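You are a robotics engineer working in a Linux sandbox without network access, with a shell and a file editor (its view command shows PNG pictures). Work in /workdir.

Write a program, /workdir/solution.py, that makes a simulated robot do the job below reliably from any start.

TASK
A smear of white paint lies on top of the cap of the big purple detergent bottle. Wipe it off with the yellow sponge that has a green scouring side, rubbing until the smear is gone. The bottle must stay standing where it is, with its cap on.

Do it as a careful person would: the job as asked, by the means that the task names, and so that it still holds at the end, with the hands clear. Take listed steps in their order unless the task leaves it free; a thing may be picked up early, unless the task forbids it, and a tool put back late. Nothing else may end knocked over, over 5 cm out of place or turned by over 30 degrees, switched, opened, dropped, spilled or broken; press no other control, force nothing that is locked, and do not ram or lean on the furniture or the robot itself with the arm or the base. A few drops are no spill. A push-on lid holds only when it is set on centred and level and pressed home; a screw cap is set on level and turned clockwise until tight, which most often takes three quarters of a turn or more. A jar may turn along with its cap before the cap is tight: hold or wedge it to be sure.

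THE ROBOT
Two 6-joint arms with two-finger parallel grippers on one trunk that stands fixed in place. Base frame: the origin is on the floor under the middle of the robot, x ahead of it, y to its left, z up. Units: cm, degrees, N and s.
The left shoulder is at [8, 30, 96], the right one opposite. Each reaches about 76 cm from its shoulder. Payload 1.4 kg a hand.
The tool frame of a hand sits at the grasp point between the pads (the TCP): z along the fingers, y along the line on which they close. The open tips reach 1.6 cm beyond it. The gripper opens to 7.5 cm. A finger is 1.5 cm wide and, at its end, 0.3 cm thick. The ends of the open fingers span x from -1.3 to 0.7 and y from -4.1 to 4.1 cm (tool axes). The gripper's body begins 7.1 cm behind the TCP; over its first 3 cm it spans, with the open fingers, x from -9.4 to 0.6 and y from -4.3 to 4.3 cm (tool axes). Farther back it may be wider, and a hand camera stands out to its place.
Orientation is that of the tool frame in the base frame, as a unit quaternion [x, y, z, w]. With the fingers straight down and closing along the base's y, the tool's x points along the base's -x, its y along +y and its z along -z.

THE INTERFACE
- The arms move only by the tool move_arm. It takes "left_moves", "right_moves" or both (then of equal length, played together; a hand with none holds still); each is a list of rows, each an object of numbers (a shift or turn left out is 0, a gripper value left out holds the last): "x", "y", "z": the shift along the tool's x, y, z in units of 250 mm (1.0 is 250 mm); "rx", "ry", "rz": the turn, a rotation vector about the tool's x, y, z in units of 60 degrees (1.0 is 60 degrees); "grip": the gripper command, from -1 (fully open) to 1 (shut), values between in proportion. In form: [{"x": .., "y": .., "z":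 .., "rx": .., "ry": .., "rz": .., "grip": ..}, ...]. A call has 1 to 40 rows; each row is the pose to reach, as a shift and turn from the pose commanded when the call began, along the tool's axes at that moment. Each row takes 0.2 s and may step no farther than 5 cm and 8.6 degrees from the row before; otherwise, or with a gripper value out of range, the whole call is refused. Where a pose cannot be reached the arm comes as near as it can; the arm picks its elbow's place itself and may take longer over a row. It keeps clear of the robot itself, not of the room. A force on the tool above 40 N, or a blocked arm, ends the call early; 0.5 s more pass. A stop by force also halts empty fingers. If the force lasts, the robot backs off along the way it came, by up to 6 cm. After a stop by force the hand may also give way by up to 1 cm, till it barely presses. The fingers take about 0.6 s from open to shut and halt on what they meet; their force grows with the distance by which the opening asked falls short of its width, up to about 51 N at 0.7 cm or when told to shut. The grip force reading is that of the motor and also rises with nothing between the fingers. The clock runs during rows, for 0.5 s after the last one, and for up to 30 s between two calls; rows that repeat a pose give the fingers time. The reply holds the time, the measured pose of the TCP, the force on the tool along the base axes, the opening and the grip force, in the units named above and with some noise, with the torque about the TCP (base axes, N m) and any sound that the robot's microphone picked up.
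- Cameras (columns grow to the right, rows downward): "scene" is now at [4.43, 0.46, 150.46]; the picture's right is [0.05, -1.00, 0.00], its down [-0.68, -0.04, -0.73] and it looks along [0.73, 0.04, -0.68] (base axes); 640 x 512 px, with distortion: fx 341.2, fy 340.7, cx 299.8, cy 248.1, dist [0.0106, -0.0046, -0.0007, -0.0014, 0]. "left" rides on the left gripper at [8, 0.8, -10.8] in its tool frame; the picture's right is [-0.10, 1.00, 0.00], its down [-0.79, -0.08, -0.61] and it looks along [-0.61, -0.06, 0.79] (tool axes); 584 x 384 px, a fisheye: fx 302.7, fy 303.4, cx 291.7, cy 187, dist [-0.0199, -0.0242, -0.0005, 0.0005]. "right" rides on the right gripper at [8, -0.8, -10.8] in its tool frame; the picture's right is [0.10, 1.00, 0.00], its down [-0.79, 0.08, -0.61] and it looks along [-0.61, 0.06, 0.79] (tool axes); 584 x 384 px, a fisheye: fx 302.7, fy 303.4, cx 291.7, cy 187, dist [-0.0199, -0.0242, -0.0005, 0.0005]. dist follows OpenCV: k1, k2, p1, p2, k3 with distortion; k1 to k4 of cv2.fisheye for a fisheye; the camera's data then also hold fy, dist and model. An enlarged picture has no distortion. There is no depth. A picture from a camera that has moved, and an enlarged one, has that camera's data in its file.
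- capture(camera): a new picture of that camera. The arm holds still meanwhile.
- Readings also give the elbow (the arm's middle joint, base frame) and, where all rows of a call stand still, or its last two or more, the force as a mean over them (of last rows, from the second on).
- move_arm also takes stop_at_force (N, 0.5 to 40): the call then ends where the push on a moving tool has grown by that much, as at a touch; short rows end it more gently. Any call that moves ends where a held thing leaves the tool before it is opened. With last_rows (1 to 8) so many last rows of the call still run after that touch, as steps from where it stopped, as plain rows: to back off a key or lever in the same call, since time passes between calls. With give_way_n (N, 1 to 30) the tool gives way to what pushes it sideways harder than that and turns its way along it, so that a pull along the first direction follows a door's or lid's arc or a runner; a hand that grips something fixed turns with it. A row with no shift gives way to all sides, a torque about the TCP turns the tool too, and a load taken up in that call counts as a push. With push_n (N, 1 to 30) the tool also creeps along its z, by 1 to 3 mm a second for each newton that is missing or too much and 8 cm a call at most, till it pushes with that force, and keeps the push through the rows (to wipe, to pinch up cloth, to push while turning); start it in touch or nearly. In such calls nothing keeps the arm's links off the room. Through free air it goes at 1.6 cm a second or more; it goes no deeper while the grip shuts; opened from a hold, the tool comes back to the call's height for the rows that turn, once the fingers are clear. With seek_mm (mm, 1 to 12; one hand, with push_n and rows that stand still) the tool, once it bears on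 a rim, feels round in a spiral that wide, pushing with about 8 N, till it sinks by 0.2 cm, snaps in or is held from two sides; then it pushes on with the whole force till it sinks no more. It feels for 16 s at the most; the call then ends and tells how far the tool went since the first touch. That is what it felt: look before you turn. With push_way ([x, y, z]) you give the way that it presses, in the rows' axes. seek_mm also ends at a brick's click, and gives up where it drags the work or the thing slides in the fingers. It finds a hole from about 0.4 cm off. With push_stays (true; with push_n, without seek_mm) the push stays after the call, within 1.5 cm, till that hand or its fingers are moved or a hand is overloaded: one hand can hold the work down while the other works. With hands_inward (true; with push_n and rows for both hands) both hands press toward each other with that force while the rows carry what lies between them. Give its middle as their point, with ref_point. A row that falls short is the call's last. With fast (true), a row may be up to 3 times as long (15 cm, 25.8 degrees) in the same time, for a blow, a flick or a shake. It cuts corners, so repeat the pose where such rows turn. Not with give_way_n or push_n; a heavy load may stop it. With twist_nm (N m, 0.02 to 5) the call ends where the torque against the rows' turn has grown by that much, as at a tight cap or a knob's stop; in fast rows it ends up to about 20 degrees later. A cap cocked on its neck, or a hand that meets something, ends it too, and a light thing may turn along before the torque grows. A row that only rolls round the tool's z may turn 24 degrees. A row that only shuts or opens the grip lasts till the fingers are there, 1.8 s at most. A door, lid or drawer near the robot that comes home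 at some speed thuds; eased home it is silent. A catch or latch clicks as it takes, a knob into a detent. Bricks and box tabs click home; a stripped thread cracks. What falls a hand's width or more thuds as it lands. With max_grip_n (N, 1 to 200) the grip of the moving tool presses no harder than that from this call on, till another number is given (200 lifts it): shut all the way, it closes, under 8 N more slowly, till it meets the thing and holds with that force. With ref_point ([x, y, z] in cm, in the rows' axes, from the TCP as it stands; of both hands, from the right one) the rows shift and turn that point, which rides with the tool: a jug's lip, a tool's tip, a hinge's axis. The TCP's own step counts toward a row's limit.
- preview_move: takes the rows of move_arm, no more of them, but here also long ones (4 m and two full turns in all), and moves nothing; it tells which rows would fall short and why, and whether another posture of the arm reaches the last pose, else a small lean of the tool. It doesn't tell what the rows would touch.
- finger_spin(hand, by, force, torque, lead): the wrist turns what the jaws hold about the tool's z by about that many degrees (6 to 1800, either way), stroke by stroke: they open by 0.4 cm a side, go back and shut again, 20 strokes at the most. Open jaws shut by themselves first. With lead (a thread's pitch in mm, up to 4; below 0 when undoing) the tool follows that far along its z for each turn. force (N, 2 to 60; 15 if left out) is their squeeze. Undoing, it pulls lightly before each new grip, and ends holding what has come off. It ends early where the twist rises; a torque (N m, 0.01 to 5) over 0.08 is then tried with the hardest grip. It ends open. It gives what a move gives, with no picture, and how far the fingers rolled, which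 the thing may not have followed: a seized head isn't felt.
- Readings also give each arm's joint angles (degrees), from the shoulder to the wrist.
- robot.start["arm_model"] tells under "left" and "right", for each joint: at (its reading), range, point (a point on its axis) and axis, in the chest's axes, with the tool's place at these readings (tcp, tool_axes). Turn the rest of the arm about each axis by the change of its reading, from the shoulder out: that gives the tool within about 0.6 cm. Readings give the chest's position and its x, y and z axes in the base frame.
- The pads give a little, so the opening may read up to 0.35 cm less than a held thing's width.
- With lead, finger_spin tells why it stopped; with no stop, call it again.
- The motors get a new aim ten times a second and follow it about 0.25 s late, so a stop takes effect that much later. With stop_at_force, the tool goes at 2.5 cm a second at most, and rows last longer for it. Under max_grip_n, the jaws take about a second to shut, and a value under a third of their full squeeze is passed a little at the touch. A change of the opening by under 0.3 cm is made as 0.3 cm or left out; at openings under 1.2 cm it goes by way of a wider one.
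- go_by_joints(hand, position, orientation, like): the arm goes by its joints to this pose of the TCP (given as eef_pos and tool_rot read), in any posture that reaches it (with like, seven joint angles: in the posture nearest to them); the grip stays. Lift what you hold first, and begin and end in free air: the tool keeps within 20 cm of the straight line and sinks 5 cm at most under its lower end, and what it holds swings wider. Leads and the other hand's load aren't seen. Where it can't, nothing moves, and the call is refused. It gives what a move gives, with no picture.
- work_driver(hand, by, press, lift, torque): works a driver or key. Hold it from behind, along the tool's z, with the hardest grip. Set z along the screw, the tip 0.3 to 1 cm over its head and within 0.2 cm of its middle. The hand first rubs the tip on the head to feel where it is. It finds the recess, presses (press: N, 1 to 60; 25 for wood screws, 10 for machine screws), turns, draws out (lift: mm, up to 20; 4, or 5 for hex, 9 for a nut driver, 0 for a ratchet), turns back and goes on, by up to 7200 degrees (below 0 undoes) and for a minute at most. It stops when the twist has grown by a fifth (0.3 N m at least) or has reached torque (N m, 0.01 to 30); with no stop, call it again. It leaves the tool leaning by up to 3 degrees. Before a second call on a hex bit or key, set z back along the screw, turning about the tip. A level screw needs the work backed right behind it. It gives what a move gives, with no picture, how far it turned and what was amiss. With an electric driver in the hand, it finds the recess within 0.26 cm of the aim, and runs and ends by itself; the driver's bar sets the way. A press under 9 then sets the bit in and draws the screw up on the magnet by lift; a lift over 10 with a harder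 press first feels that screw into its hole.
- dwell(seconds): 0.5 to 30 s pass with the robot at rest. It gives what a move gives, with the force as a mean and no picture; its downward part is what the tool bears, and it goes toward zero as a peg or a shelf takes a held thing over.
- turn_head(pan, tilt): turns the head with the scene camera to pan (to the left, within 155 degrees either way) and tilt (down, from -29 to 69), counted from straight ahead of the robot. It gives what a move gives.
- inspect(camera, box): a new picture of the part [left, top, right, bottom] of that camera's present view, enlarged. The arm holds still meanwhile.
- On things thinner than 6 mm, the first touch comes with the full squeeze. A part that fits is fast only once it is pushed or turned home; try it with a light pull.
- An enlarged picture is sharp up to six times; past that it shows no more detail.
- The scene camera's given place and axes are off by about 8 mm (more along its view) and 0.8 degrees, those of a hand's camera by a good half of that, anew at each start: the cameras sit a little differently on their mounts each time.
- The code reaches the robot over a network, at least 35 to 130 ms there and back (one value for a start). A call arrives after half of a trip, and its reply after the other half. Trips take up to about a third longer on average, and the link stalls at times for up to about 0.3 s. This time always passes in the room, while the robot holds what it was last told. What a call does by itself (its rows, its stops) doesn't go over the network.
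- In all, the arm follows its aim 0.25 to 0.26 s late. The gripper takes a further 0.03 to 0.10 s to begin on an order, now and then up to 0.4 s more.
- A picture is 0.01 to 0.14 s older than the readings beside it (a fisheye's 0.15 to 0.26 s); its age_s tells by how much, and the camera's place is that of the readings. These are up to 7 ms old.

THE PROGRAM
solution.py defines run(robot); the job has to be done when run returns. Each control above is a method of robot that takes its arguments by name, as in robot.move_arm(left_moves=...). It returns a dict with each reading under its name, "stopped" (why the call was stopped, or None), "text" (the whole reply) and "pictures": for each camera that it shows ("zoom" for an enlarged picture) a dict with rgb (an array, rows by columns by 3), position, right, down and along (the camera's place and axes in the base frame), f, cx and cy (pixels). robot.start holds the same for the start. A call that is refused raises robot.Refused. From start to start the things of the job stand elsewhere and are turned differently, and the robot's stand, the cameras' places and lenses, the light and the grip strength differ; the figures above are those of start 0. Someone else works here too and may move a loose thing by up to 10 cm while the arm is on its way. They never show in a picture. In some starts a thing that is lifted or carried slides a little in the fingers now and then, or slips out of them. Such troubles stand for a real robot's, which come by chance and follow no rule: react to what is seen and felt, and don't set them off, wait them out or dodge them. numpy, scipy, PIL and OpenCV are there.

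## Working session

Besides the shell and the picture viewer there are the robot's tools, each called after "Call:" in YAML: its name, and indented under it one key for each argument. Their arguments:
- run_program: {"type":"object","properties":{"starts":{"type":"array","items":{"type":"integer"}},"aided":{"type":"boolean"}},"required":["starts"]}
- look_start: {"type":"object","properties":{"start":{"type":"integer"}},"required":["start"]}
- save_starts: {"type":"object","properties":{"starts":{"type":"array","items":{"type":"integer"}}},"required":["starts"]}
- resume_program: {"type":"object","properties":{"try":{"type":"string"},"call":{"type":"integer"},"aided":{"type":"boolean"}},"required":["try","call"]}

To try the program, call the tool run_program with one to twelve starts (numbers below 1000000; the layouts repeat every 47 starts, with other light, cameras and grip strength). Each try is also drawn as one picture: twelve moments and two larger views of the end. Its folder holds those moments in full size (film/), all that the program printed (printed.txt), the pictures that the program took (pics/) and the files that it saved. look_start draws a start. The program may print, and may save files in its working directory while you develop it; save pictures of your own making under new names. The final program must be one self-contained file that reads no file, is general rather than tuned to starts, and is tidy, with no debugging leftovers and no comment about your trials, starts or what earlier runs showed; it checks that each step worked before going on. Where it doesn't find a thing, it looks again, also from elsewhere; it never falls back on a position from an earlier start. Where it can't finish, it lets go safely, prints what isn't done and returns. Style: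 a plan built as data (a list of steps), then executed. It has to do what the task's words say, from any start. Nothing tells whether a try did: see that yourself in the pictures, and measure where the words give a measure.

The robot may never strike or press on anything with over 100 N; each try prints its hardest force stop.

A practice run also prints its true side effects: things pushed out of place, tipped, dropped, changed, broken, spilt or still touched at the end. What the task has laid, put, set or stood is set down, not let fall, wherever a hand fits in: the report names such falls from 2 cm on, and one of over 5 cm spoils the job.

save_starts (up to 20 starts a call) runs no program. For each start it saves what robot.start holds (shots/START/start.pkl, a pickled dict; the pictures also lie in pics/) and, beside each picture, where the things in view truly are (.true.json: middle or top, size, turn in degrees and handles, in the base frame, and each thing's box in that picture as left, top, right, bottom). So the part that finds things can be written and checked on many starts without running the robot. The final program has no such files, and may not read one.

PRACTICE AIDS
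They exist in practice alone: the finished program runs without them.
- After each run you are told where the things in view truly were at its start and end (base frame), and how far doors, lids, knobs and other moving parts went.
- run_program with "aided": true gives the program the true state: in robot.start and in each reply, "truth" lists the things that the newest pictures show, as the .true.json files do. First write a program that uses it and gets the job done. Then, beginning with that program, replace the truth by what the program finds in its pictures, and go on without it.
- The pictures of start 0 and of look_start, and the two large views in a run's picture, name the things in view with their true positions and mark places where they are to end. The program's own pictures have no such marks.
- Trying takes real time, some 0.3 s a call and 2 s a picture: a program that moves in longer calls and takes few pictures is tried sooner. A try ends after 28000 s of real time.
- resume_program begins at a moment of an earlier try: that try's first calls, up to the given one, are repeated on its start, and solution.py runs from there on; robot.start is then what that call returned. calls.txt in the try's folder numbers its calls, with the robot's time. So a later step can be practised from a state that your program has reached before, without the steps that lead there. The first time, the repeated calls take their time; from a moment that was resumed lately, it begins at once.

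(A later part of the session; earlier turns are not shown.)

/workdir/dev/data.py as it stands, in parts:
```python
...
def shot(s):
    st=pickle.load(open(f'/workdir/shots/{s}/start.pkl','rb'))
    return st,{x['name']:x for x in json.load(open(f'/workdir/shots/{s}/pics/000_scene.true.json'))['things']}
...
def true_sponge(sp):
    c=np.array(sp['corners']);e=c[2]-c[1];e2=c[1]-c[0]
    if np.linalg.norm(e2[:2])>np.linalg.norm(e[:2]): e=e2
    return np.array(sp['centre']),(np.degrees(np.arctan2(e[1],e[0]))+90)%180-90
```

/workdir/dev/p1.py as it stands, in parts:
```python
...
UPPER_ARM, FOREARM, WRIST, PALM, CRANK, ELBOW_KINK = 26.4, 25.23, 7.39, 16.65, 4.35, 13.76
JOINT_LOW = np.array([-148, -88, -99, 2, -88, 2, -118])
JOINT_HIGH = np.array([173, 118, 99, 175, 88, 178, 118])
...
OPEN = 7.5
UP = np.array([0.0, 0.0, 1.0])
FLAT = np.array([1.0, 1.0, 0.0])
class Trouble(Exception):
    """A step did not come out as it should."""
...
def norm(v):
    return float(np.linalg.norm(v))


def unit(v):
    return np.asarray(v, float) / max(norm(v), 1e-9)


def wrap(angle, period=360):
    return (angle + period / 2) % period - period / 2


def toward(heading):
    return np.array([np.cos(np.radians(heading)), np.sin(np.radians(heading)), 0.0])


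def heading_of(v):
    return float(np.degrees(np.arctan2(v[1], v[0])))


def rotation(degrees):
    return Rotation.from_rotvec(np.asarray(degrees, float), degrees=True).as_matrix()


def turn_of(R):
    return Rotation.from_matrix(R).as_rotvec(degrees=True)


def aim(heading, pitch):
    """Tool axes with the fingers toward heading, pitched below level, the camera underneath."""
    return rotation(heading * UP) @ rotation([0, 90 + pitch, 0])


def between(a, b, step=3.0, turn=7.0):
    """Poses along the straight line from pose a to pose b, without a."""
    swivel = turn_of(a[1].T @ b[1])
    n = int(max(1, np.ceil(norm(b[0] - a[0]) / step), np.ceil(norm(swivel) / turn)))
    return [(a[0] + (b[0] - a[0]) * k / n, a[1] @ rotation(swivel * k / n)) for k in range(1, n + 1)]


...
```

```bash
cd /workdir; cat dev/kin.py dev/base.py dev/mk.sh dev/data.py dev/mont.py
```

```text
import numpy as np
from scipy.spatial.transform import Rotation as Rot
UP=np.array([0,0,1.0])
def unit(v):
    v=np.asarray(v,float); return v/np.linalg.norm(v)
def turn(axis,deg):
    return Rot.from_rotvec(unit(axis)*np.radians(deg)).as_matrix()
def heading(deg):
    return np.array([np.cos(np.radians(deg)),np.sin(np.radians(deg)),0])
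def wrap(a,period=360):
    return (a+period/2)%period-period/2
def aim(head,pitch,roll=0):
    """tool axes: fingers toward heading, pitch below level, camera underneath at roll 0"""
    z=heading(head)*np.cos(np.radians(pitch))-UP*np.sin(np.radians(pitch))
    y=heading(head+90)
    return np.column_stack([np.cross(y,z),y,z])@turn([0,0,1],roll)
L1,L2,L3,L4,OFF=26.40,25.23,7.39,16.65,4.35
def ik(side,p,R):
    s=1 if side=='left' else -1
    W=p-L4*R[:,2]-OFF*R[:,0]-np.array([6,30*s,96.])
    az=np.degrees(np.arctan2(W[1],W[0])); e=heading(az); n=heading(az+90)
    z=R[:,2]
    side_ang=np.degrees(np.arcsin(np.clip(z@n,-1,1)))
    pitch=np.degrees(np.arctan2(z@e,z[2]))
    if pitch<-60: pitch+=360
    d=e*np.sin(np.radians(pitch))+UP*np.cos(np.radians(pitch))
    x0=np.cross(n,d); y0=np.cross(z,x0)
    roll=np.degrees(np.arctan2(R[:,0]@y0,R[:,0]@x0))
    J=W-L3*d-2*e
    r,h=J@e,J[2]; D=np.hypot(r,h)
    c=np.clip((D*D-L1*L1-L2*L2)/(2*L1*L2),-1,1); b=np.arccos(c)
    q2=np.degrees(np.arctan2(r,h)-np.arctan2(L2*np.sin(b),L1+L2*np.cos(b)))
    q3=np.degrees(b)+13.76
    q=np.array([-s*az,q2,0,q3,pitch-q2-q3,90+s*side_ang,-s*roll])
    lo=np.array([-148,-88,-99,2,-88,2,-118]);hi=np.array([173,118,99,175,88,178,118])
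    return q,L1+L2-D,min((q-lo).min(),(hi-q).min())
def fk(m,q):
    R=np.eye(3);t=np.zeros(3)
    for a,pt,ax,qq in zip(m['at'],m['point'],m['axis'],q):
        if not any(ax): continue
        r=turn(ax,qq-a);pt=np.array(pt)
        t=t+R@(pt-r@pt);R=R@r
    return R@np.array(m['tcp'])+t+[0,0,96],R@np.array(m['tool_axes']).T
import pickle
class Arm:
    def __init__(s,robot,side):
        s.robot,s.side=robot,side; s.last=robot.start
        s.p,s.R=s.pose()
    def pose(s,r=None):
        r=r or s.last
        return np.array(r[s.side+'_eef_pos'],float),Rot.from_quat(r[s.side+'_tool_rot']).as_matrix()
    def row(s,p,R,grip=None):
        d=s.R.T@(p-s.p)/25; r=np.degrees(Rot.from_matrix(s.R.T@R).as_rotvec())/60
        o=dict(zip(('x','y','z','rx','ry','rz'),map(float,(*d,*r))))
        if grip is not None:o['grip']=float(grip)
        return o
    def line(s,p,R=None,step=3,ang=7,p0=None,R0=None):
        p0=s.p if p0 is None else p0; R0=s.R if R0 is None else R0
        R=R0 if R is None else R; p=np.array(p,float)
        rv=Rot.from_matrix(R0.T@R).as_rotvec()
        n=int(max(1,np.ceil(np.linalg.norm(p-p0)/step),np.ceil(np.degrees(np.linalg.norm(rv))/ang)))
        return [(p0+(p-p0)*k/n,R0@Rot.from_rotvec(rv*k/n).as_matrix()) for k in range(1,n+1)]
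    def play(s,poses,grip=None,tag='',**kw):
        for i in range(0,len(poses),40):
            ch=poses[i:i+40]
            m=[ik(s.side,p,R) for p,R in ch]
            if min(x[1] for x in m)<0.2 or min(x[2] for x in m)<1: print('   MARGIN',min(x[1] for x in m),min(x[2] for x in m),m[-1])
            r=s.robot.move_arm(**{s.side+'_moves':[s.row(p,R,grip) for p,R in ch]},**kw)
            s.last=r; s.p,s.R=ch[-1]
            s.show(tag)
            for k in r:
                if 'out of reach' in k: print('   SHORT',r[k])
            if r['stopped']:
                print('   STOP',r['stopped']); s.p,s.R=s.pose(); break
        return r
    def go(s,p,R=None,step=3,ang=7,hold=0,**kw):
        l=s.line(p,R,step,ang); return s.play(l+[l[-1]]*hold,**kw)
    def swing(s,p,R,step=3,**kw):
        q0=ik(s.side,s.p,s.R)[0];q1,a,b=ik(s.side,np.array(p,float),R);assert a>0 and b>0,(a,b,q1)
        m=s.robot.start['arm_model'][s.side]
        for n in range(1,200):
            l=[fk(m,q0+(q1-q0)*k/n) for k in range(n+1)]
            if all(np.linalg.norm(u[0]-v[0])<step and np.degrees(Rot.from_matrix(u[1].T@v[1]).magnitude())<7 for u,v in zip(l,l[1:])):break
        return s.play(l[1:-1]+[(np.array(p,float),R)],**kw)
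    def sync(s,p,R):
        p=np.array(p,float)
        s.last=s.robot.go_by_joints(hand=s.side,position=list(map(float,p)),orientation=list(map(float,Rot.from_matrix(R).as_quat())),like=list(map(float,ik(s.side,p,R)[0])))
        s.p,s.R=p,R;s.show('sync');return s.last
    def settle(s,p,R=None,n=2,tag='settle'):
        p=np.array(p,float)
        for i in range(n):
            e=p-s.pose()[0]
            if np.linalg.norm(e)<0.15:break
            s.go(s.p+e,R,step=1,tag=tag)
    def grip(s,width,**kw):
        return s.play([(s.p,s.R)]*3,grip=1-2*width/7.5,**kw)
    def show(s,tag=''):
        r=s.last;p,R=s.pose();k=s.side
        print(f"{k[0]} {tag:8s} t{r['t']:.1f} cmd{s.p.round(1)} err{(p-s.p).round(2)} rot{np.degrees(Rot.from_matrix(R@s.R.T).as_rotvec()).round(1)} F{r[k+'_wrist_force']} w{r[k+'_gripper_width']} g{r[k+'_finger_force']}")
def thing(r,name):
    t=r['truth']
    if isinstance(t,dict): t=t.get('things',t)
    for x in t:
        if x['name']==name: return x
def sponge_true(r):
    sp=thing(r,'sponge');c=np.array(sp['corners']);e=c[2]-c[1];e2=c[1]-c[0]
    if np.linalg.norm(e2[:2])>np.linalg.norm(e[:2]): e=e2
    return np.array(sp['centre']),wrap(np.degrees(np.arctan2(e[1],e[0])),180)
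def proj(c,P):
    d=np.asarray(P,float)-c['position']
    z=d@c['along'];return np.array([c['cx']+c['f']*(d@c['right'])/z,c['cy']+c.get('fy',c['f'])*(d@c['down'])/z])
def zoom(robot,P,k=6):
    u,v=proj(robot.start['pictures']['scene'],P);w,h=320/k,256/k
    u=np.clip(u,w,640-w);v=np.clip(v,h,512-h)
    return robot.inspect(camera='scene',box=[int(u-w),int(v-h),int(u+w),int(v+h)])
def bot(r):
    b=thing(r,'laundry detergent');s=thing(r,'sponge');print('   bottle',b and (b['centre'],b['yaw'],b['tilt']),'sponge',s and s['centre'])
def keep(name,r):
    pickle.dump(r,open(name+'.pkl','wb'));return r
#!/bin/bash
cd /workdir/dev; cat kin.py base.py "$@" > ../solution.py
import pickle,json,glob,numpy as np,cv2
from PIL import Image
def shot(s):
    st=pickle.load(open(f'/workdir/shots/{s}/start.pkl','rb'))
    return st,{x['name']:x for x in json.load(open(f'/workdir/shots/{s}/pics/000_scene.true.json'))['things']}
def pic(f):
    c=json.load(open(f[:-4]+'.json'));c={k:(np.array(v) if isinstance(v,list) else v) for k,v in c.items()}
    c['rgb']=np.array(Image.open(f).convert('RGB'));return c
def true_sponge(sp):
    c=np.array(sp['corners']);e=c[2]-c[1];e2=c[1]-c[0]
    if np.linalg.norm(e2[:2])>np.linalg.norm(e[:2]): e=e2
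    return np.array(sp['centre']),(np.degrees(np.arctan2(e[1],e[0]))+90)%180-90
import sys,glob
from PIL import Image,ImageDraw
cols=int(sys.argv[1]);w=int(sys.argv[2]);fs=sys.argv[3:]
ims=[Image.open(f).convert('RGB') for f in fs]
ims=[i.resize((w,int(i.height*w/i.width))) for i in ims]
rows=[ims[i:i+cols] for i in range(0,len(ims),cols)]
H=[max(i.height for i in r) for r in rows]
M=Image.new('RGB',(w*cols,sum(H)));y=0;k=0
for r,h in zip(rows,H):
    for j,i in enumerate(r):
        M.paste(i,(j*w,y));p=fs[k].split('/');ImageDraw.Draw(M).text((j*w+3,y+3),(p[-3] if len(p)>2 else '')+' '+p[-1],fill=(255,0,0));k+=1
    y+=h
M.save('/workdir/dev/m.jpg',quality=88)
```

```bash
cd /workdir; cat dev/e5.py; cat dev/t5.py; cat runs/007_start27/printed.txt | head -60; cat shots/0/pics/000_scene.true.json | python3 -c "
import json,sys
d=json.load(sys.stdin)
for t in d['things']:
    if t['name'] in ('sponge','laundry detergent') or 'cap' in t['name'] or 'paint' in t['name'] or 'spill' in t['name']: print(t)
print([t['name'] for t in d['things']], [k for k in d if k!='things'])"
```

```text
def run(robot):
    C,a=sponge_true(robot.start);B=np.array(thing(robot.start,'laundry detergent')['centre']);B[2]=118.6
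    keep('z_sponge',zoom(robot,C));keep('z_cap',zoom(robot,B));keep('z_edge',zoom(robot,[B[0]-13,B[1]+10,90],4))
    keep('start',robot.start)
exec(open('p1.py').read())
from data import *
np.set_printoptions(precision=2,suppress=True,linewidth=200)
print(aim(0,90).round(2))
for d in sorted(glob.glob('../runs/00[89]_*')):
    r=pickle.load(open(d+'/z_sponge.pkl','rb'));cam=r['pictures']['zoom'];s=int(d.split('start')[1]);st,t=shot(s)
    C,a=true_sponge(t['sponge']);B=np.array(t['laundry detergent']['centre']);B[2]=118.6
    S=fit_sponge(cam,guess_sponge(cam,C+[1,-1,0],90),1)
    cam=pickle.load(open(d+'/z_cap.pkl','rb'))['pictures']['zoom'];b=fit_cap(cam,cap_spot(st['pictures']['scene'],90),1)
    cam=pickle.load(open(d+'/z_edge.pkl','rb'))['pictures']['zoom'];e=fit_edge(cam,np.array([b[0]-13,b[1]+14,S.p[2]-HALF[2]]))
    print(s,S.p-C,'%.1f'%wrap(S.heading-a,180),b-B-(S.p-C),'edge',None if e is None else round(e[0]-B[0]-(S.p-C)[0],2))
cam=pic('../runs/007_start27/pics/009_right.png');st,t=shot(27)
c0=pic('../runs/007_start27/pics/000_right.png');R0=Rotation.from_quat(st['right_tool_rot']).as_matrix();m=fit_mount(c0,np.array(st['right_eef_pos']),R0);print(m)
cam['position']-=aim(31,8)@m
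S=fit_sponge(cam,Sponge(np.array([51.4,11.4,91.6]),rotation(31*UP),'green up'),from_below=True);print(S and (S.p,turn_of(S.R)))
cam=pic('../runs/007_start27/pics/037_right.png');cam['position']-=aim(20,8)@m;print(fit_cap(cam,np.array([60,-10,118.6])))
r up       t1.5 cmd[ 33.4 -30.   98.4] err[-0.09  0.06 -0.54] rot[-0.   0.7  0.1] F[0.2, 0.4, -2.0] w7.51 g0.1
r swing    t5.3 cmd[ 40.2   4.7 106. ] err[ 0.13  0.03 -0.44] rot[-0.4  0.4  0.4] F[4.2, 5.2, 1.6] w7.51 g0.0
r          t7.2 cmd[42.   5.8 94. ] err[-0.09  0.19  0.25] rot[ 0.7 -0.1  0.4] F[-0.3, -1.3, 2.2] w7.51 g0.0
r settle   t8.5 cmd[44.6  7.1 91.8] err[-0.45 -0.17 -0.03] rot[-0.   0.5  0.1] F[-4.1, -3.9, 2.8] w7.51 g0.0
r settle   t9.3 cmd[45.   7.5 92. ] err[-0.31 -0.05  0.31] rot[ 0.7 -0.2 -0.1] F[-3.1, -2.5, 0.4] w7.51 g0.1
r          t11.6 cmd[51.  11.1 92. ] err[-0.33 -0.01  0.38] rot[ 0.8 -0.4  0. ] F[-3.8, -4.0, 2.3] w7.51 g0.1
r settle   t12.4 cmd[50.9 10.9 91.6] err[-0.21  0.13  0.72] rot[ 0.8 -0.4  0. ] F[-1.6, -1.4, 2.5] w7.51 g0.1
r settle   t13.2 cmd[50.8 10.8 91.3] err[-0.02  0.24  1.04] rot[ 1.2 -0.6  0. ] F[0.5, 1.3, 2.3] w7.51 g0.1
r          t15.2 cmd[50.8 10.8 91.3] err[0.01 0.17 1.01] rot[ 1.  -0.9 -0.1] F[-1.7, 0.9, 1.1] w2.05 g0.5
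{'name': 'sponge', 'centre': [50.6, 13.3, 91.6], 'corners': [[45.2, 13.8, 90.3], [48.1, 8.5, 90.3], [56.0, 12.8, 90.3], [53.1, 18.1, 90.3]], 'top_z': 93.2}
r          t16.9 cmd[ 50.8  10.8 106.3] err[-0.03  0.12 -1.21] rot[-0.7  0.8  0.1] F[2.1, 1.5, -2.8] w2.05 g0.1
r level    t19.8 cmd[ 48.7 -14.2 124.6] err[ 0.19  0.34 -0.65] rot[-0.   0.7 -0.1] F[0.0, 0.6, -2.9] w2.05 g0.1
r above    t22.1 cmd[ 60.  -10.  124.6] err[-0.3   0.13  0.17] rot[ 0.4 -0.1 -0.2] F[-9.7, -3.7, -8.5] w2.05 g0.0
{'name': 'sponge', 'centre': [50.6, 13.3, 91.6], 'corners': [[45.2, 13.8, 91.7], [48.1, 8.5, 90.3], [56.0, 12.8, 90.3], [53.1, 18.0, 92.9]], 'top_z': 93.2}
r press    t23.5 cmd[ 60.  -10.  123.1] err[ 0.15  0.23 -0.89] rot[-0.2  1.2 -0.2] F[5.2, 2.3, 2.9] w2.05 g0.0
r press    t24.7 cmd[ 60.  -10.  122.6] err[ 0.16  0.24 -0.65] rot[-0.   0.9 -0.1] F[5.0, 2.5, 3.3] w2.05 g0.1
r press    t25.9 cmd[ 60.  -10.  122.1] err[ 0.13  0.22 -0.74] rot[-0.1  1.  -0.1] F[4.6, 2.2, 3.8] w2.05 g0.1
r press    t27.1 cmd[ 60.  -10.  121.6] err[ 0.17  0.22 -0.75] rot[-0.1  1.  -0.1] F[5.5, 3.1, 3.4] w2.05 g0.0
r press    t28.2 cmd[ 60.  -10.  121.1] err[ 0.19  0.24 -0.69] rot[-0.1  1.  -0.1] F[5.3, 2.4, 2.9] w2.05 g0.1
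r press    t29.4 cmd[ 60.  -10.  120.6] err[ 0.12  0.21 -0.68] rot[-0.1  1.  -0.1] F[4.6, 2.4, 4.1] w2.05 g0.1
{'name': 'sponge', 'centre': [50.6, 13.3, 91.6], 'corners': [[45.2, 13.8, 91.7], [48.1, 8.5, 90.3], [56.0, 12.8, 90.3], [53.1, 18.0, 92.9]], 'top_z': 93.2}
r press    t30.9 cmd[ 60.  -10.  120.6] err[ 0.12  0.2  -0.68] rot[-0.1  1.  -0.1] F[4.9, 2.0, 2.7] w2.05 g0.1
r rub      t39.5 cmd[ 60.  -10.  120.6] err[-0.08 -0.21 -0.46] rot[-0.2  0.7  0.1] F[-3.2, -1.1, -4.0] w2.05 g0.0
{'name': 'sponge', 'centre': [50.6, 13.3, 91.6], 'corners': [[45.2, 13.8, 91.7], [48.1, 8.5, 90.3], [56.0, 12.8, 90.3], [53.1, 18.0, 92.9]], 'top_z': 93.2}
r          t40.6 cmd[ 60.  -10.  124.6] err[-0.19 -0.21  0.04] rot[ 0.2 -0.3  0.1] F[-9.1, -4.0, -7.8] w2.05 g0.0
r          t41.8 cmd[ 56.  -18.  125.6] err[ 0.16  0.08 -0.13] rot[ 0.1  0.2 -0.3] F[6.8, 1.3, 4.6] w2.05 g0.0
   bottle ([60.0, -10.0, 104.1], 90.0, 0) sponge [50.6, 13.3, 91.6]
r          t43.1 cmd[ 60.  -10.  124.6] err[-0.32 -0.14  0.23] rot[-0.2 -0.2  0.2] F[-10.7, -5.0, -7.8] w2.05 g0.1
r press    t45.3 cmd[ 60.  -10.  120.6] err[ 0.22  0.08 -0.61] rot[-0.7  0.9  0.3] F[5.4, 1.3, 2.8] w2.05 g0.1
r rub      t54.0 cmd[ 60.  -10.  120.6] err[-0.14 -0.16 -0.36] rot[-0.2  0.5  0.2] F[-7.1, -3.9, -7.0] w2.05 g0.1
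{'name': 'sponge', 'centre': [50.6, 13.3, 91.6], 'corners': [[45.2, 13.8, 91.7], [48.1, 8.5, 90.3], [56.0, 12.8, 90.3], [53.1, 18.0, 92.9]], 'top_z': 93.2}
r          t55.1 cmd[ 60.  -10.  124.6] err[-0.22 -0.21  0.33] rot[ 0.  -0.3  0.1] F[-7.9, -2.5, -6.8] w2.05 g0.1
r          t56.3 cmd[ 56.  -18.  125.6] err[ 0.24  0.09 -0.08] rot[ 0.1  0.2 -0.2] F[6.1, 1.3, 6.9] w2.05 g0.1
   bottle ([60.0, -10.0, 104.1], 90.0, 0) sponge [50.6, 13.3, 91.6]
r          t57.5 cmd[ 60.  -10.  124.6] err[-0.26 -0.36  0.09] rot[-0.2 -0.1  0.4] F[-9.0, -2.9, -7.4] w2.05 g0.1
r press    t59.7 cmd[ 60.  -10.  120.6] err[ 0.29 -0.07 -0.65] rot[-0.6  0.8  0.2] F[5.0, 1.6, 2.6] w2.05 g0.1
r rub      t68.3 cmd[ 60.  -10.  120.6] err[-0.06 -0.18 -0.22] rot[-0.2  0.2  0.2] F[-3.4, -2.9, -1.3] w2.05 g0.1
{'name': 'sponge', 'centre': [50.6, 13.3, 91.6], 'corners': [[45.2, 13.8, 91.7], [48.1, 8.5, 90.3], [56.0, 12.8, 90.3], [53.1, 18.0, 92.9]], 'top_z': 93.2}
r          t69.6 cmd[ 60.  -10.  124.6] err[-0.14 -0.21  0.29] rot[ 0.  -0.3  0.1] F[-8.4, -2.8, -8.2] w2.05 g0.1
r          t70.8 cmd[ 56.  -18.  125.6] err[ 0.33  0.11 -0.04] rot[ 0.2  0.  -0.3] F[8.8, 1.2, 7.5] w2.05 g0.1
   bottle ([60.0, -10.0, 104.1], 90.0, 0) sponge [50.6, 13.3, 91.6]
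r          t72.1 cmd[ 60.  -10.  124.6] err[-0.21 -0.02  0.08] rot[-0.1 -0.3  0.3] F[-9.6, -4.6, -9.2] w2.05 g0.0
r press    t74.5 cmd[ 60.  -10.  120.1] err[ 0.26  0.09 -0.72] rot[-0.6  0.9  0.2] F[1.9, 0.7, 0.8] w2.05 g0.1
r rub      t83.0 cmd[ 60.  -10.  120.1] err[ 0.04 -0.19 -0.71] rot[-0.4  0.8  0.1] F[0.2, -0.9, -1.3] w2.05 g0.1
{'name': 'sponge', 'centre': [50.6, 13.3, 91.6], 'corners': [[45.2, 13.8, 91.7], [48.1, 8.5, 90.3], [56.0, 12.8, 90.3], [53.1, 18.0, 92.9]], 'top_z': 93.2}
r          t84.2 cmd[ 60.  -10.  124.6] err[-0.07 -0.2  -0.06] rot[-0.  -0.1  0.1] F[-9.9, -4.8, -8.9] w2.05 g0.0
r          t85.4 cmd[ 56.  -18.  125.6] err[0.13 0.12 0.03] rot[ 0.2 -0.1 -0.3] F[5.6, 1.7, 5.8] w2.05 g0.0
   bottle ([60.0, -10.0, 104.1], 90.0, 0) sponge [50.6, 13.3, 91.6]
r          t86.7 cmd[ 60.  -10.  124.6] err[-0.41  0.    0.08] rot[-0.2 -0.1  0.4] F[-9.4, -2.7, -8.0] w2.05 g0.1
r press    t89.1 cmd[ 60.  -10.  120.1] err[ 0.19  0.13 -0.54] rot[-0.6  0.7  0.2] F[5.5, 1.8, 3.0] w2.05 g0.0
r rub      t97.7 cmd[ 60.  -10.  120.1] err[-0.11 -0.1  -0.32] rot[-0.2  0.5  0.2] F[-2.9, -1.9, -2.8] w2.05 g0.0
{'name': 'sponge', 'centre': [50.6, 13.3, 91.6], 'corners': [[45.2, 13.8, 91.7], [48.1, 8.5, 90.3], [56.0, 12.8, 90.3], [53.1, 18.0, 92.9]], 'top_z': 93.2}
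r          t98.8 cmd[ 60.  -10.  124.6] err[-0.29 -0.18  0.13] rot[ 0.  -0.4  0.1] F[-7.4, -2.6, -5.9] w2.05 g0.0
r          t100.0 cmd[ 56.  -18.  125.6] err[0.19 0.21 0.18] rot[ 0.2 -0.4 -0.3] F[6.7, 1.7, 5.7] w2.05 g0.1
   bottle ([60.0, -10.0, 104.1], 90.0, 0) sponge [50.6, 13.3, 91.6]
r          t101.3 cmd[ 60.  -10.  124.6] err[-0.34 -0.05  0.21] rot[-0.2 -0.3  0.4] F[-10.0, -4.8, -8.7] w2.05 g0.1
r press    t103.8 cmd[ 60.  -10.  119.6] err[ 0.26  0.14 -0.55] rot[-0.6  0.9  0.2] F[4.4, 1.4, 3.4] w2.05 g0.1
r rub      t112.5 cmd[ 60.  -10.  119.6] err[-0.14 -0.18 -0.61] rot[-0.4  0.8  0.2] F[-5.0, -2.2, -5.3] w2.05 g0.1
{'name': 'sponge', 'centre': [50.6, 13.3, 91.6], 'corners': [[45.2, 13.8, 91.7], [48.1, 8.5, 90.3], [56.0, 12.8, 90.3], [53.1, 18.0, 92.9]], 'top_z': 93.2}
r          t113.5 cmd[ 60.  -10.  124.6] err[-0.22 -0.14  0.1 ] rot[ 0.  -0.3  0.2] F[-7.9, -3.7, -8.3] w2.05 g0.1
{'name': 'sponge', 'centre': [53.5, 18.3, 91.6], 'corners': [[50.3, 13.9, 91.7], [56.3, 13.7, 90.3], [56.6, 22.7, 90.3], [50.7, 22.9, 90.3]], 'top_z': 93.2, 'box': [206, 275, 254, 307]}
{'name': 'laundry detergent', 'centre': [60.0, -5.0, 104.1], 'size': [16.5, 9.2, 28.3], 'yaw': 90.0, 'tilt': 0, 'foot_top_z': [90.0, 118.3], 'handles': [[60.0, 1.7, 106.3]], 'box': [299, 191, 381, 291]}
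{'name': 'acrylic paints drawer', 'centre': [63.9, -50.5, 70.3], 'handles': [[45.4, -50.5, 72.8]], 'moves': 'slides', 'axis': [-1.0, 0.0, 0.0], 'now': 0.0, 'shut_open': [0.0, 35.0], 'box': [405, 337, 629, 388]}
['sponge', 'canvas patch', 'laundry detergent', 'acrylic paints drawer', 'dye bottle', 'mixing dish', 'lid', 'teaspoon'] ['time_s']
```

View /workdir/start0/pics/000_scene.png

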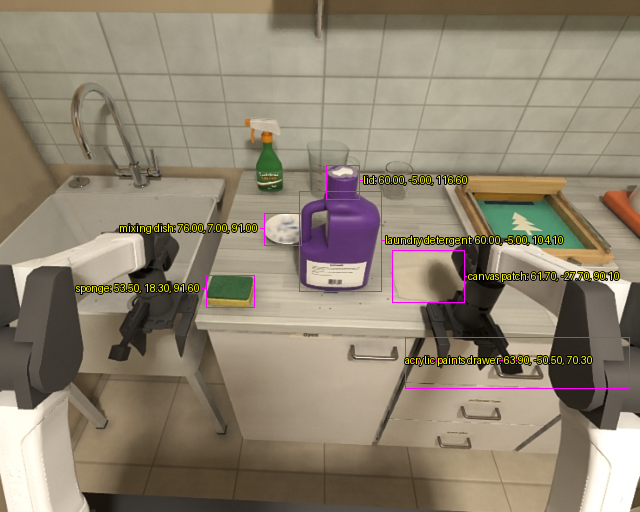

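```bash
cd /workdir/dev; cat > p2.py <<'EOF'


# ---------------------------------------------------------------- the arms

def shoulder(side):
    return np.array([6.0, 30.0 if side == "left" else -30.0, 96.0])


def posture(side, p, R):
    """Joint angles for a tool pose, and about how many cm remain before the reach or a range ends."""
    sign = 1 if side == "left" else -1
    z = R[:, 2]
    wrist = p - PALM * z - CRANK * R[:, 0] - shoulder(side)
    azimuth = heading_of(wrist)
    out, across = toward(azimuth), toward(azimuth + 90)
    dip = wrap(np.degrees(np.arctan2(z @ out, z[2])) - 120) + 120
    link = rotation(dip * across) @ UP
    x = np.cross(across, link)
    roll = np.degrees(np.arctan2(R[:, 0] @ np.cross(z, x), R[:, 0] @ x))
    span = wrist - WRIST * link - 2 * out
    bend = np.arccos(np.clip((span @ span - UPPER_ARM ** 2 - FOREARM ** 2) / (2 * UPPER_ARM * FOREARM), -1, 1))
    lean = np.degrees(np.arctan2(span @ out, span[2])
                      - np.arctan2(FOREARM * np.sin(bend), UPPER_ARM + FOREARM * np.cos(bend)))
    elbow = np.degrees(bend) + ELBOW_KINK
    swing = np.degrees(np.arcsin(np.clip(z @ across, -1, 1)))
    q = np.array([-sign * azimuth, lean, 0, elbow, dip - lean - elbow, 90 + sign * swing, -sign * roll])
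    return q, min(UPPER_ARM + FOREARM - norm(span), np.minimum(q - JOINT_LOW, JOINT_HIGH - q).min() / 3)


class Hand:
    """One arm. Its poses are true ones, as far as its camera has told them from the readings."""

    def __init__(self, robot, side):
        self.robot, self.side = robot, side
        self.mount = np.zeros(3)
        self.offset = np.zeros(3), np.eye(3)
        self.note(robot.start)
        self.command = self.goal = self.reading

    def note(self, reply):
        self.reading = (np.array(reply[f"{self.side}_eef_pos"], float),
                        Rotation.from_quat(reply[f"{self.side}_tool_rot"]).as_matrix())
        self.width = reply[f"{self.side}_gripper_width"]
        self.squeeze = reply[f"{self.side}_finger_force"]

    @property
    def pose(self):
        return self.reading[0] + self.offset[0], self.offset[1] @ self.reading[1]

    def command_for(self, p, R):
        """The command that gives this pose, drawn in toward the shoulder where the reach ends."""
        p, R = self.command[0] + p - self.goal[0], self.command[1] @ self.goal[1].T @ R
        inward = unit((shoulder(self.side) - p) * FLAT)
        for pull in np.arange(0, 3, 0.1):
            if posture(self.side, p + pull * inward, R)[1] > 0.15:
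                return p + pull * inward, R, pull * inward
        raise Trouble(f"the {self.side} hand cannot reach {p.round()}")

    def play(self, poses, width=None):
        for start in range(0, len(poses), 40):
            p0, R0 = self.command
            rows = []
            for goal in poses[start:start + 40]:
                p, R, pulled = self.command_for(*goal)
                numbers = np.r_[R0.T @ (p - p0) / 25, turn_of(R0.T @ R) / 60]
                rows.append(dict(zip(("x", "y", "z", "rx", "ry", "rz"), numbers.tolist())))
                if width is not None:
                    rows[-1]["grip"] = 1 - 2 * width / OPEN
            reply = self.robot.move_arm(**{f"{self.side}_moves": rows})
            self.note(reply)
            self.command, self.goal = (p, R), (goal[0] + pulled, goal[1])
            if reply["stopped"] or "out of reach" in reply["text"]:
                self.command, self.goal = self.reading, self.pose
            if reply["stopped"]:
                raise Trouble(f"the {self.side} arm stopped: {reply['stopped']}")

    def go(self, p, R=None, step=3.0, rest=0):
        poses = between(self.goal, (p, self.goal[1] if R is None else R), step)
        self.play(poses + poses[-1:] * rest)

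    def shift(self, by, step=3.0, rest=0):
        self.go(self.goal[0] + by, step=step, rest=rest)

    def settle(self, tolerance=0.3):
        """Make up for what sag and friction have left between the goal and the pose."""
        goal = self.goal
        for _ in range(2):
            if norm(self.pose[0] - goal[0]) > tolerance:
                self.goal = self.pose
                self.go(*goal, step=1.0, rest=1)

    def swing(self, p, R):
        """Go by the joints through free air."""
        target = p - self.offset[0], self.offset[1].T @ R
        reply = self.robot.go_by_joints(hand=self.side, position=target[0].tolist(),
                                        orientation=Rotation.from_matrix(target[1]).as_quat().tolist(),
                                        like=posture(self.side, *target)[0].tolist())
        self.note(reply)
        self.command, self.goal = self.reading, self.pose
        if reply["stopped"]:
            raise Trouble(f"the {self.side} arm stopped: {reply['stopped']}")

    def grip(self, width):
        self.play([self.goal] * 4, width)

    def picture(self):
        cam = dict(self.robot.capture(camera=self.side)["pictures"][self.side])
        (p, R), tilt = self.reading, self.offset[1]
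        cam["position"] = self.pose[0] + tilt @ (cam["position"] - R @ self.mount - p)
        cam.update({axis: tilt @ cam[axis] for axis in ("right", "down", "along")})
        return cam

    def relocate(self, seen, known, turn=np.eye(3)):
        """Correct the pose by a point that the camera has seen elsewhere than it is known to be."""
        p = known + turn @ (self.pose[0] - seen)
        self.offset = p - self.reading[0], turn @ self.offset[1]
        self.goal = self.pose
EOF
cat > t6.py <<'EOF'
exec(open('p1.py').read());exec(open('p2.py').read())
from data import *
np.set_printoptions(precision=1,suppress=True,linewidth=200)
HP=np.array([[0,4.3,1.6],[0,-4.3,1.6],[-9.4,4.3,-7.1],[-9.4,-4.3,-7.1],[.6,4.3,-7.1],[.6,-4.3,-7.1],[10,3,-11],[10,-3,-11],[-4,4,-22],[-4,-4,-22]])
n=0
for s in range(47):
    st,t=shot(s);C,a=true_sponge(t['sponge']);B=np.array(t['laundry detergent']['centre'])
    opts=[]
    for h in (a,a+180):
        for pitch in (45,55,65,75,90):
            for back in (1,2.5):
                R=aim(h,pitch);p=C-back*toward(h);p[2]=92.3
                m=min(posture('left',p+d,R)[1] for d in (0,3*UP,-8*R[:,2]))
                cl=np.linalg.norm((HP@R.T+p-B)[:,:2],axis=1).min()-8.5
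                opts.append((round(min(m,cl+1),1),round(wrap(h)),pitch,back,round(m,1),round(cl,1)))
    opts.sort(reverse=True);n+=opts[0][0]<1.5
    print(s,B[:2],(C-B)[:2],'%.0f'%a,*opts[0],'  <<<' if opts[0][0]<1.5 else '')
print(n)
for bx in (55,60,65):
  for by in (-5,-15):
    for dy in (16,19):
      print(bx,by,dy,[[round(min(posture('right',np.array([bx-8.8,by+dy,z])-g*toward(h),aim(h,pt))[1] for g in (0,11) for z in (91.7,96)),1) for pt in (-3,5)] for h in (0,10,20,30)],[round(posture('left',np.array([bx-10.8,by+dy,92.5]),aim(15,pt))[1],1) for pt in (45,65,75)])
EOF
python3 t6.py | sed 's/np.float64//g'; grep -rh "out of reach" ../runs/*/calls.txt ../runs/*/printed.txt | head -3
```

```text
0 [60. -5.] [-6.5 23.3] 88 -6.0 -92 75 1 -6.0 8.6   <<<
1 [ 55. -15.] [ 7.2 25.7] -86 -5.7 -86 45 2.5 -5.7 17.9   <<<
2 [60. -5.] [ 2.2 23. ] 74 -10.5 -106 90 1 -10.5 5.8   <<<
3 [ 60. -10.] [-9.2 25.8] 42 6.6 42 45 1 6.6 12.9 
4 [ 55. -10.] [-6.2 16.6] 70 -6.2 -110 75 1 -6.2 1.7   <<<
5 [ 65. -10.] [-1.6 20.4] -52 2.2 -52 45 2.5 2.2 10.8 
6 [60. -5.] [-7.5 23.2] 70 -6.5 70 90 1 -6.5 6.1   <<<
7 [ 55. -10.] [-0.3 19.8] 4 8.0 4 45 2.5 10.3 7.0 
8 [65. -5.] [ 2.3 21.4] -45 0.3 -45 45 2.5 0.3 10.6   <<<
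9 [60. -5.] [ 2.2 19.4] -63 1.2 -63 45 2.5 1.2 9.9   <<<
10 [ 60. -10.] [-8.4 26.1] 23 12.2 23 45 2.5 12.2 14.5 
11 [ 60. -10.] [-9.7 25.5] 35 9.5 35 45 2.5 9.5 13.7 
12 [ 65. -10.] [ 2.2 15.9] 16 -3.2 16 45 2.5 -3.2 1.9   <<<
13 [60. -5.] [-2.4 18.5] 52 -3.7 52 55 1 -3.7 1.1   <<<
14 [ 60. -10.] [-7.8 22.3] -53 12.2 -53 45 2.5 12.2 15.1 
15 [ 60. -15.] [ 2.9 17.9] 67 -15.6 67 90 2.5 -15.6 -3.2   <<<
16 [ 55. -15.] [-6.9 25.6] -8 15.6 -8 45 2.5 16.9 14.6 
17 [ 55. -10.] [ 2.4 21. ] -27 10.1 -27 45 2.5 10.3 9.1 
18 [ 60. -15.] [ 2.8 22.7] -15 4.7 -15 45 2.5 4.7 10.3 
19 [ 65. -10.] [-1.1 16.2] 7 1.1 7 45 2.5 1.1 3.4   <<<
20 [ 55. -10.] [-0.8 16.1] -4 4.5 -4 45 2.5 9.9 3.5 
21 [ 55. -10.] [-5.2 22.5] 49 0.7 49 45 1 0.7 6.3   <<<
22 [ 60. -10.] [-1.3 16.9] 15 3.9 15 45 2.5 3.9 4.0 
23 [ 60. -10.] [-9.  25.5] 60 -5.9 60 45 1 -5.9 8.5   <<<
24 [ 60. -10.] [-1.5 21.4] -4 9.0 -4 45 2.5 9.0 8.9 
25 [ 60. -15.] [-8.7 26. ] -73 8.7 -73 45 2.5 8.7 20.0 
26 [ 60. -10.] [ 1.9 23.7] -62 1.8 -62 45 2.5 1.8 14.1 
27 [ 60. -10.] [-8.6 21.4] 31 7.5 31 45 2.5 7.5 10.1 
28 [ 60. -10.] [-1.6 16.5] 56 -9.1 56 45 1 -9.1 -2.0   <<<
29 [ 60. -15.] [-7.6 17.9] 69 -6.2 -111 55 1 -6.2 6.1   <<<
30 [ 55. -15.] [ 1.6 24.8] -25 10.7 -25 45 2.5 10.7 12.8 
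31 [ 60. -10.] [-4.1 19.1] 29 3.9 29 45 2.5 3.9 6.0 
32 [ 65. -10.] [-3.6 18.3] -41 5.1 -41 45 2.5 5.1 8.7 
33 [ 60. -10.] [ 0.6 14.5] 89 -6.3 -91 45 2.5 -6.3 7.4   <<<
34 [ 60. -15.] [-9.7 25.3] -79 7.3 -79 45 2.5 7.3 19.1 
35 [ 65. -10.] [ 3.8 24.9] -16 1.6 -16 45 2.5 1.6 12.6 
36 [ 60. -10.] [ 2.3 24.6] 70 -11.3 70 65 1 -11.3 1.2   <<<
37 [ 60. -10.] [-6.4 15.4] -1 5.8 -1 45 2.5 9.6 4.8 
38 [60. -5.] [-2.1 20.1] -63 5.1 -63 45 2.5 5.1 11.5 
39 [60. -5.] [-1.  19.4] -6 7.9 -6 45 2.5 9.7 6.9 
40 [ 65. -15.] [-9.4 19.3] -78 2.8 -78 45 2.5 2.8 13.2 
41 [ 55. -10.] [-3.6 24.1] -60 11.7 -60 45 2.5 11.7 15.5 
42 [ 60. -10.] [ 0.9 19.7] -56 3.6 -56 45 2.5 3.6 9.8 
43 [ 55. -10.] [-8.9 20.8] 61 -4.3 -119 90 2.5 -4.3 6.7   <<<
44 [ 65. -10.] [-1.3 22.1] -48 2.9 -48 45 2.5 2.9 12.0 
45 [ 55. -10.] [-7.3 15.6] -49 9.9 -49 45 2.5 15.1 8.9 
46 [ 60. -15.] [-9.4 25.6] 40 4.1 40 45 1 4.1 13.0 
18
55 -5 16 [[(3.1), (5.4)], [(2.4), (9.6)], [(1.2), (8.1)], [(0.0), (6.4)]] [16.3, 10.2, 7.2]
55 -5 19 [[(4.5), (5.1)], [(3.8), (9.1)], [(2.5), (9.3)], [(1.3), (7.4)]] [18.0, 11.5, 8.4]
55 -15 16 [[(-1.0), (7.1)], [(-1.9), (6.6)], [(-3.2), (4.5)], [(-4.2), (3.4)]] [9.6, 4.7, 2.2]
55 -15 19 [[(0.2), (6.5)], [(-0.6), (7.8)], [(-1.9), (5.5)], [(-2.9), (4.2)]] [11.8, 6.5, 3.9]
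60 -5 16 [[(5.1), (7.4)], [(3.8), (11.0)], [(2.5), (8.7)], [(1.6), (7.3)]] [12.9, 6.4, 3.3]
60 -5 19 [[(6.5), (6.9)], [(5.2), 9.9], [(3.8), (9.9)], [(2.7), (8.4)]] [14.4, 7.6, 4.3]
60 -15 16 [[(1.0), (9.5)], [(-0.3), (7.0)], [(-1.4), (5.3)], [(-2.1), (4.5)]] [6.7, 1.3, -1.4]
60 -15 19 [[(2.1), (8.8)], [(0.9), (8.1)], [(-0.2), (6.2)], [(-1.0), (5.2)]] [8.7, 3.0, 0.2]
65 -5 16 [[(6.9), 7.2], [(5.4), 9.2], [(4.1), (9.8)], [(3.3), (8.6)]] [9.2, 2.4, -0.9]
65 -5 19 [[5.7, 4.8], [(6.7), 6.9], [(5.3), 8.5], [(4.4), 9.5]] [10.6, 3.5, 0.1]
65 -15 16 [[(2.8), (10.1)], [(1.5), (7.9)], [(0.5), (6.5)], [(0.1), (6.0)]] [3.5, -2.4, -5.2]
65 -15 19 [[(3.9), (10.8)], [(2.6), (8.9)], [(1.5), (7.4)], [(0.9), (6.6)]] [5.3, -0.8, -3.8]
left hand out of reach, approached as far as the arm can: row 5 (row 5: joint 4 at its end (1 is at the shoulder); short by 1.5 cm and 0.0 degrees)
head pan, tilt: [-0.4, 45.5] dict_keys(['stopped', 'text', 't', 'left_eef_pos', 'left_tool_rot', 'left_wrist_force', 'left_torque', 'left_gripper_width', 'left_finger_force', 'left_joint angles', 'left_elbow', 'left hand out of reach, approached as far as the arm can', 'right_eef_pos', 'right_tool_rot', 'right_wrist_force', 'right_torque', 'right_gripper_width', 'right_finger_force', 'right_joint angles', 'right_elbow', "left joints allow a turn about the tool's z of", 'chest position', 'chest axes', 'head pan, tilt', 'truth', 'pictures']) dict_keys([])
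```

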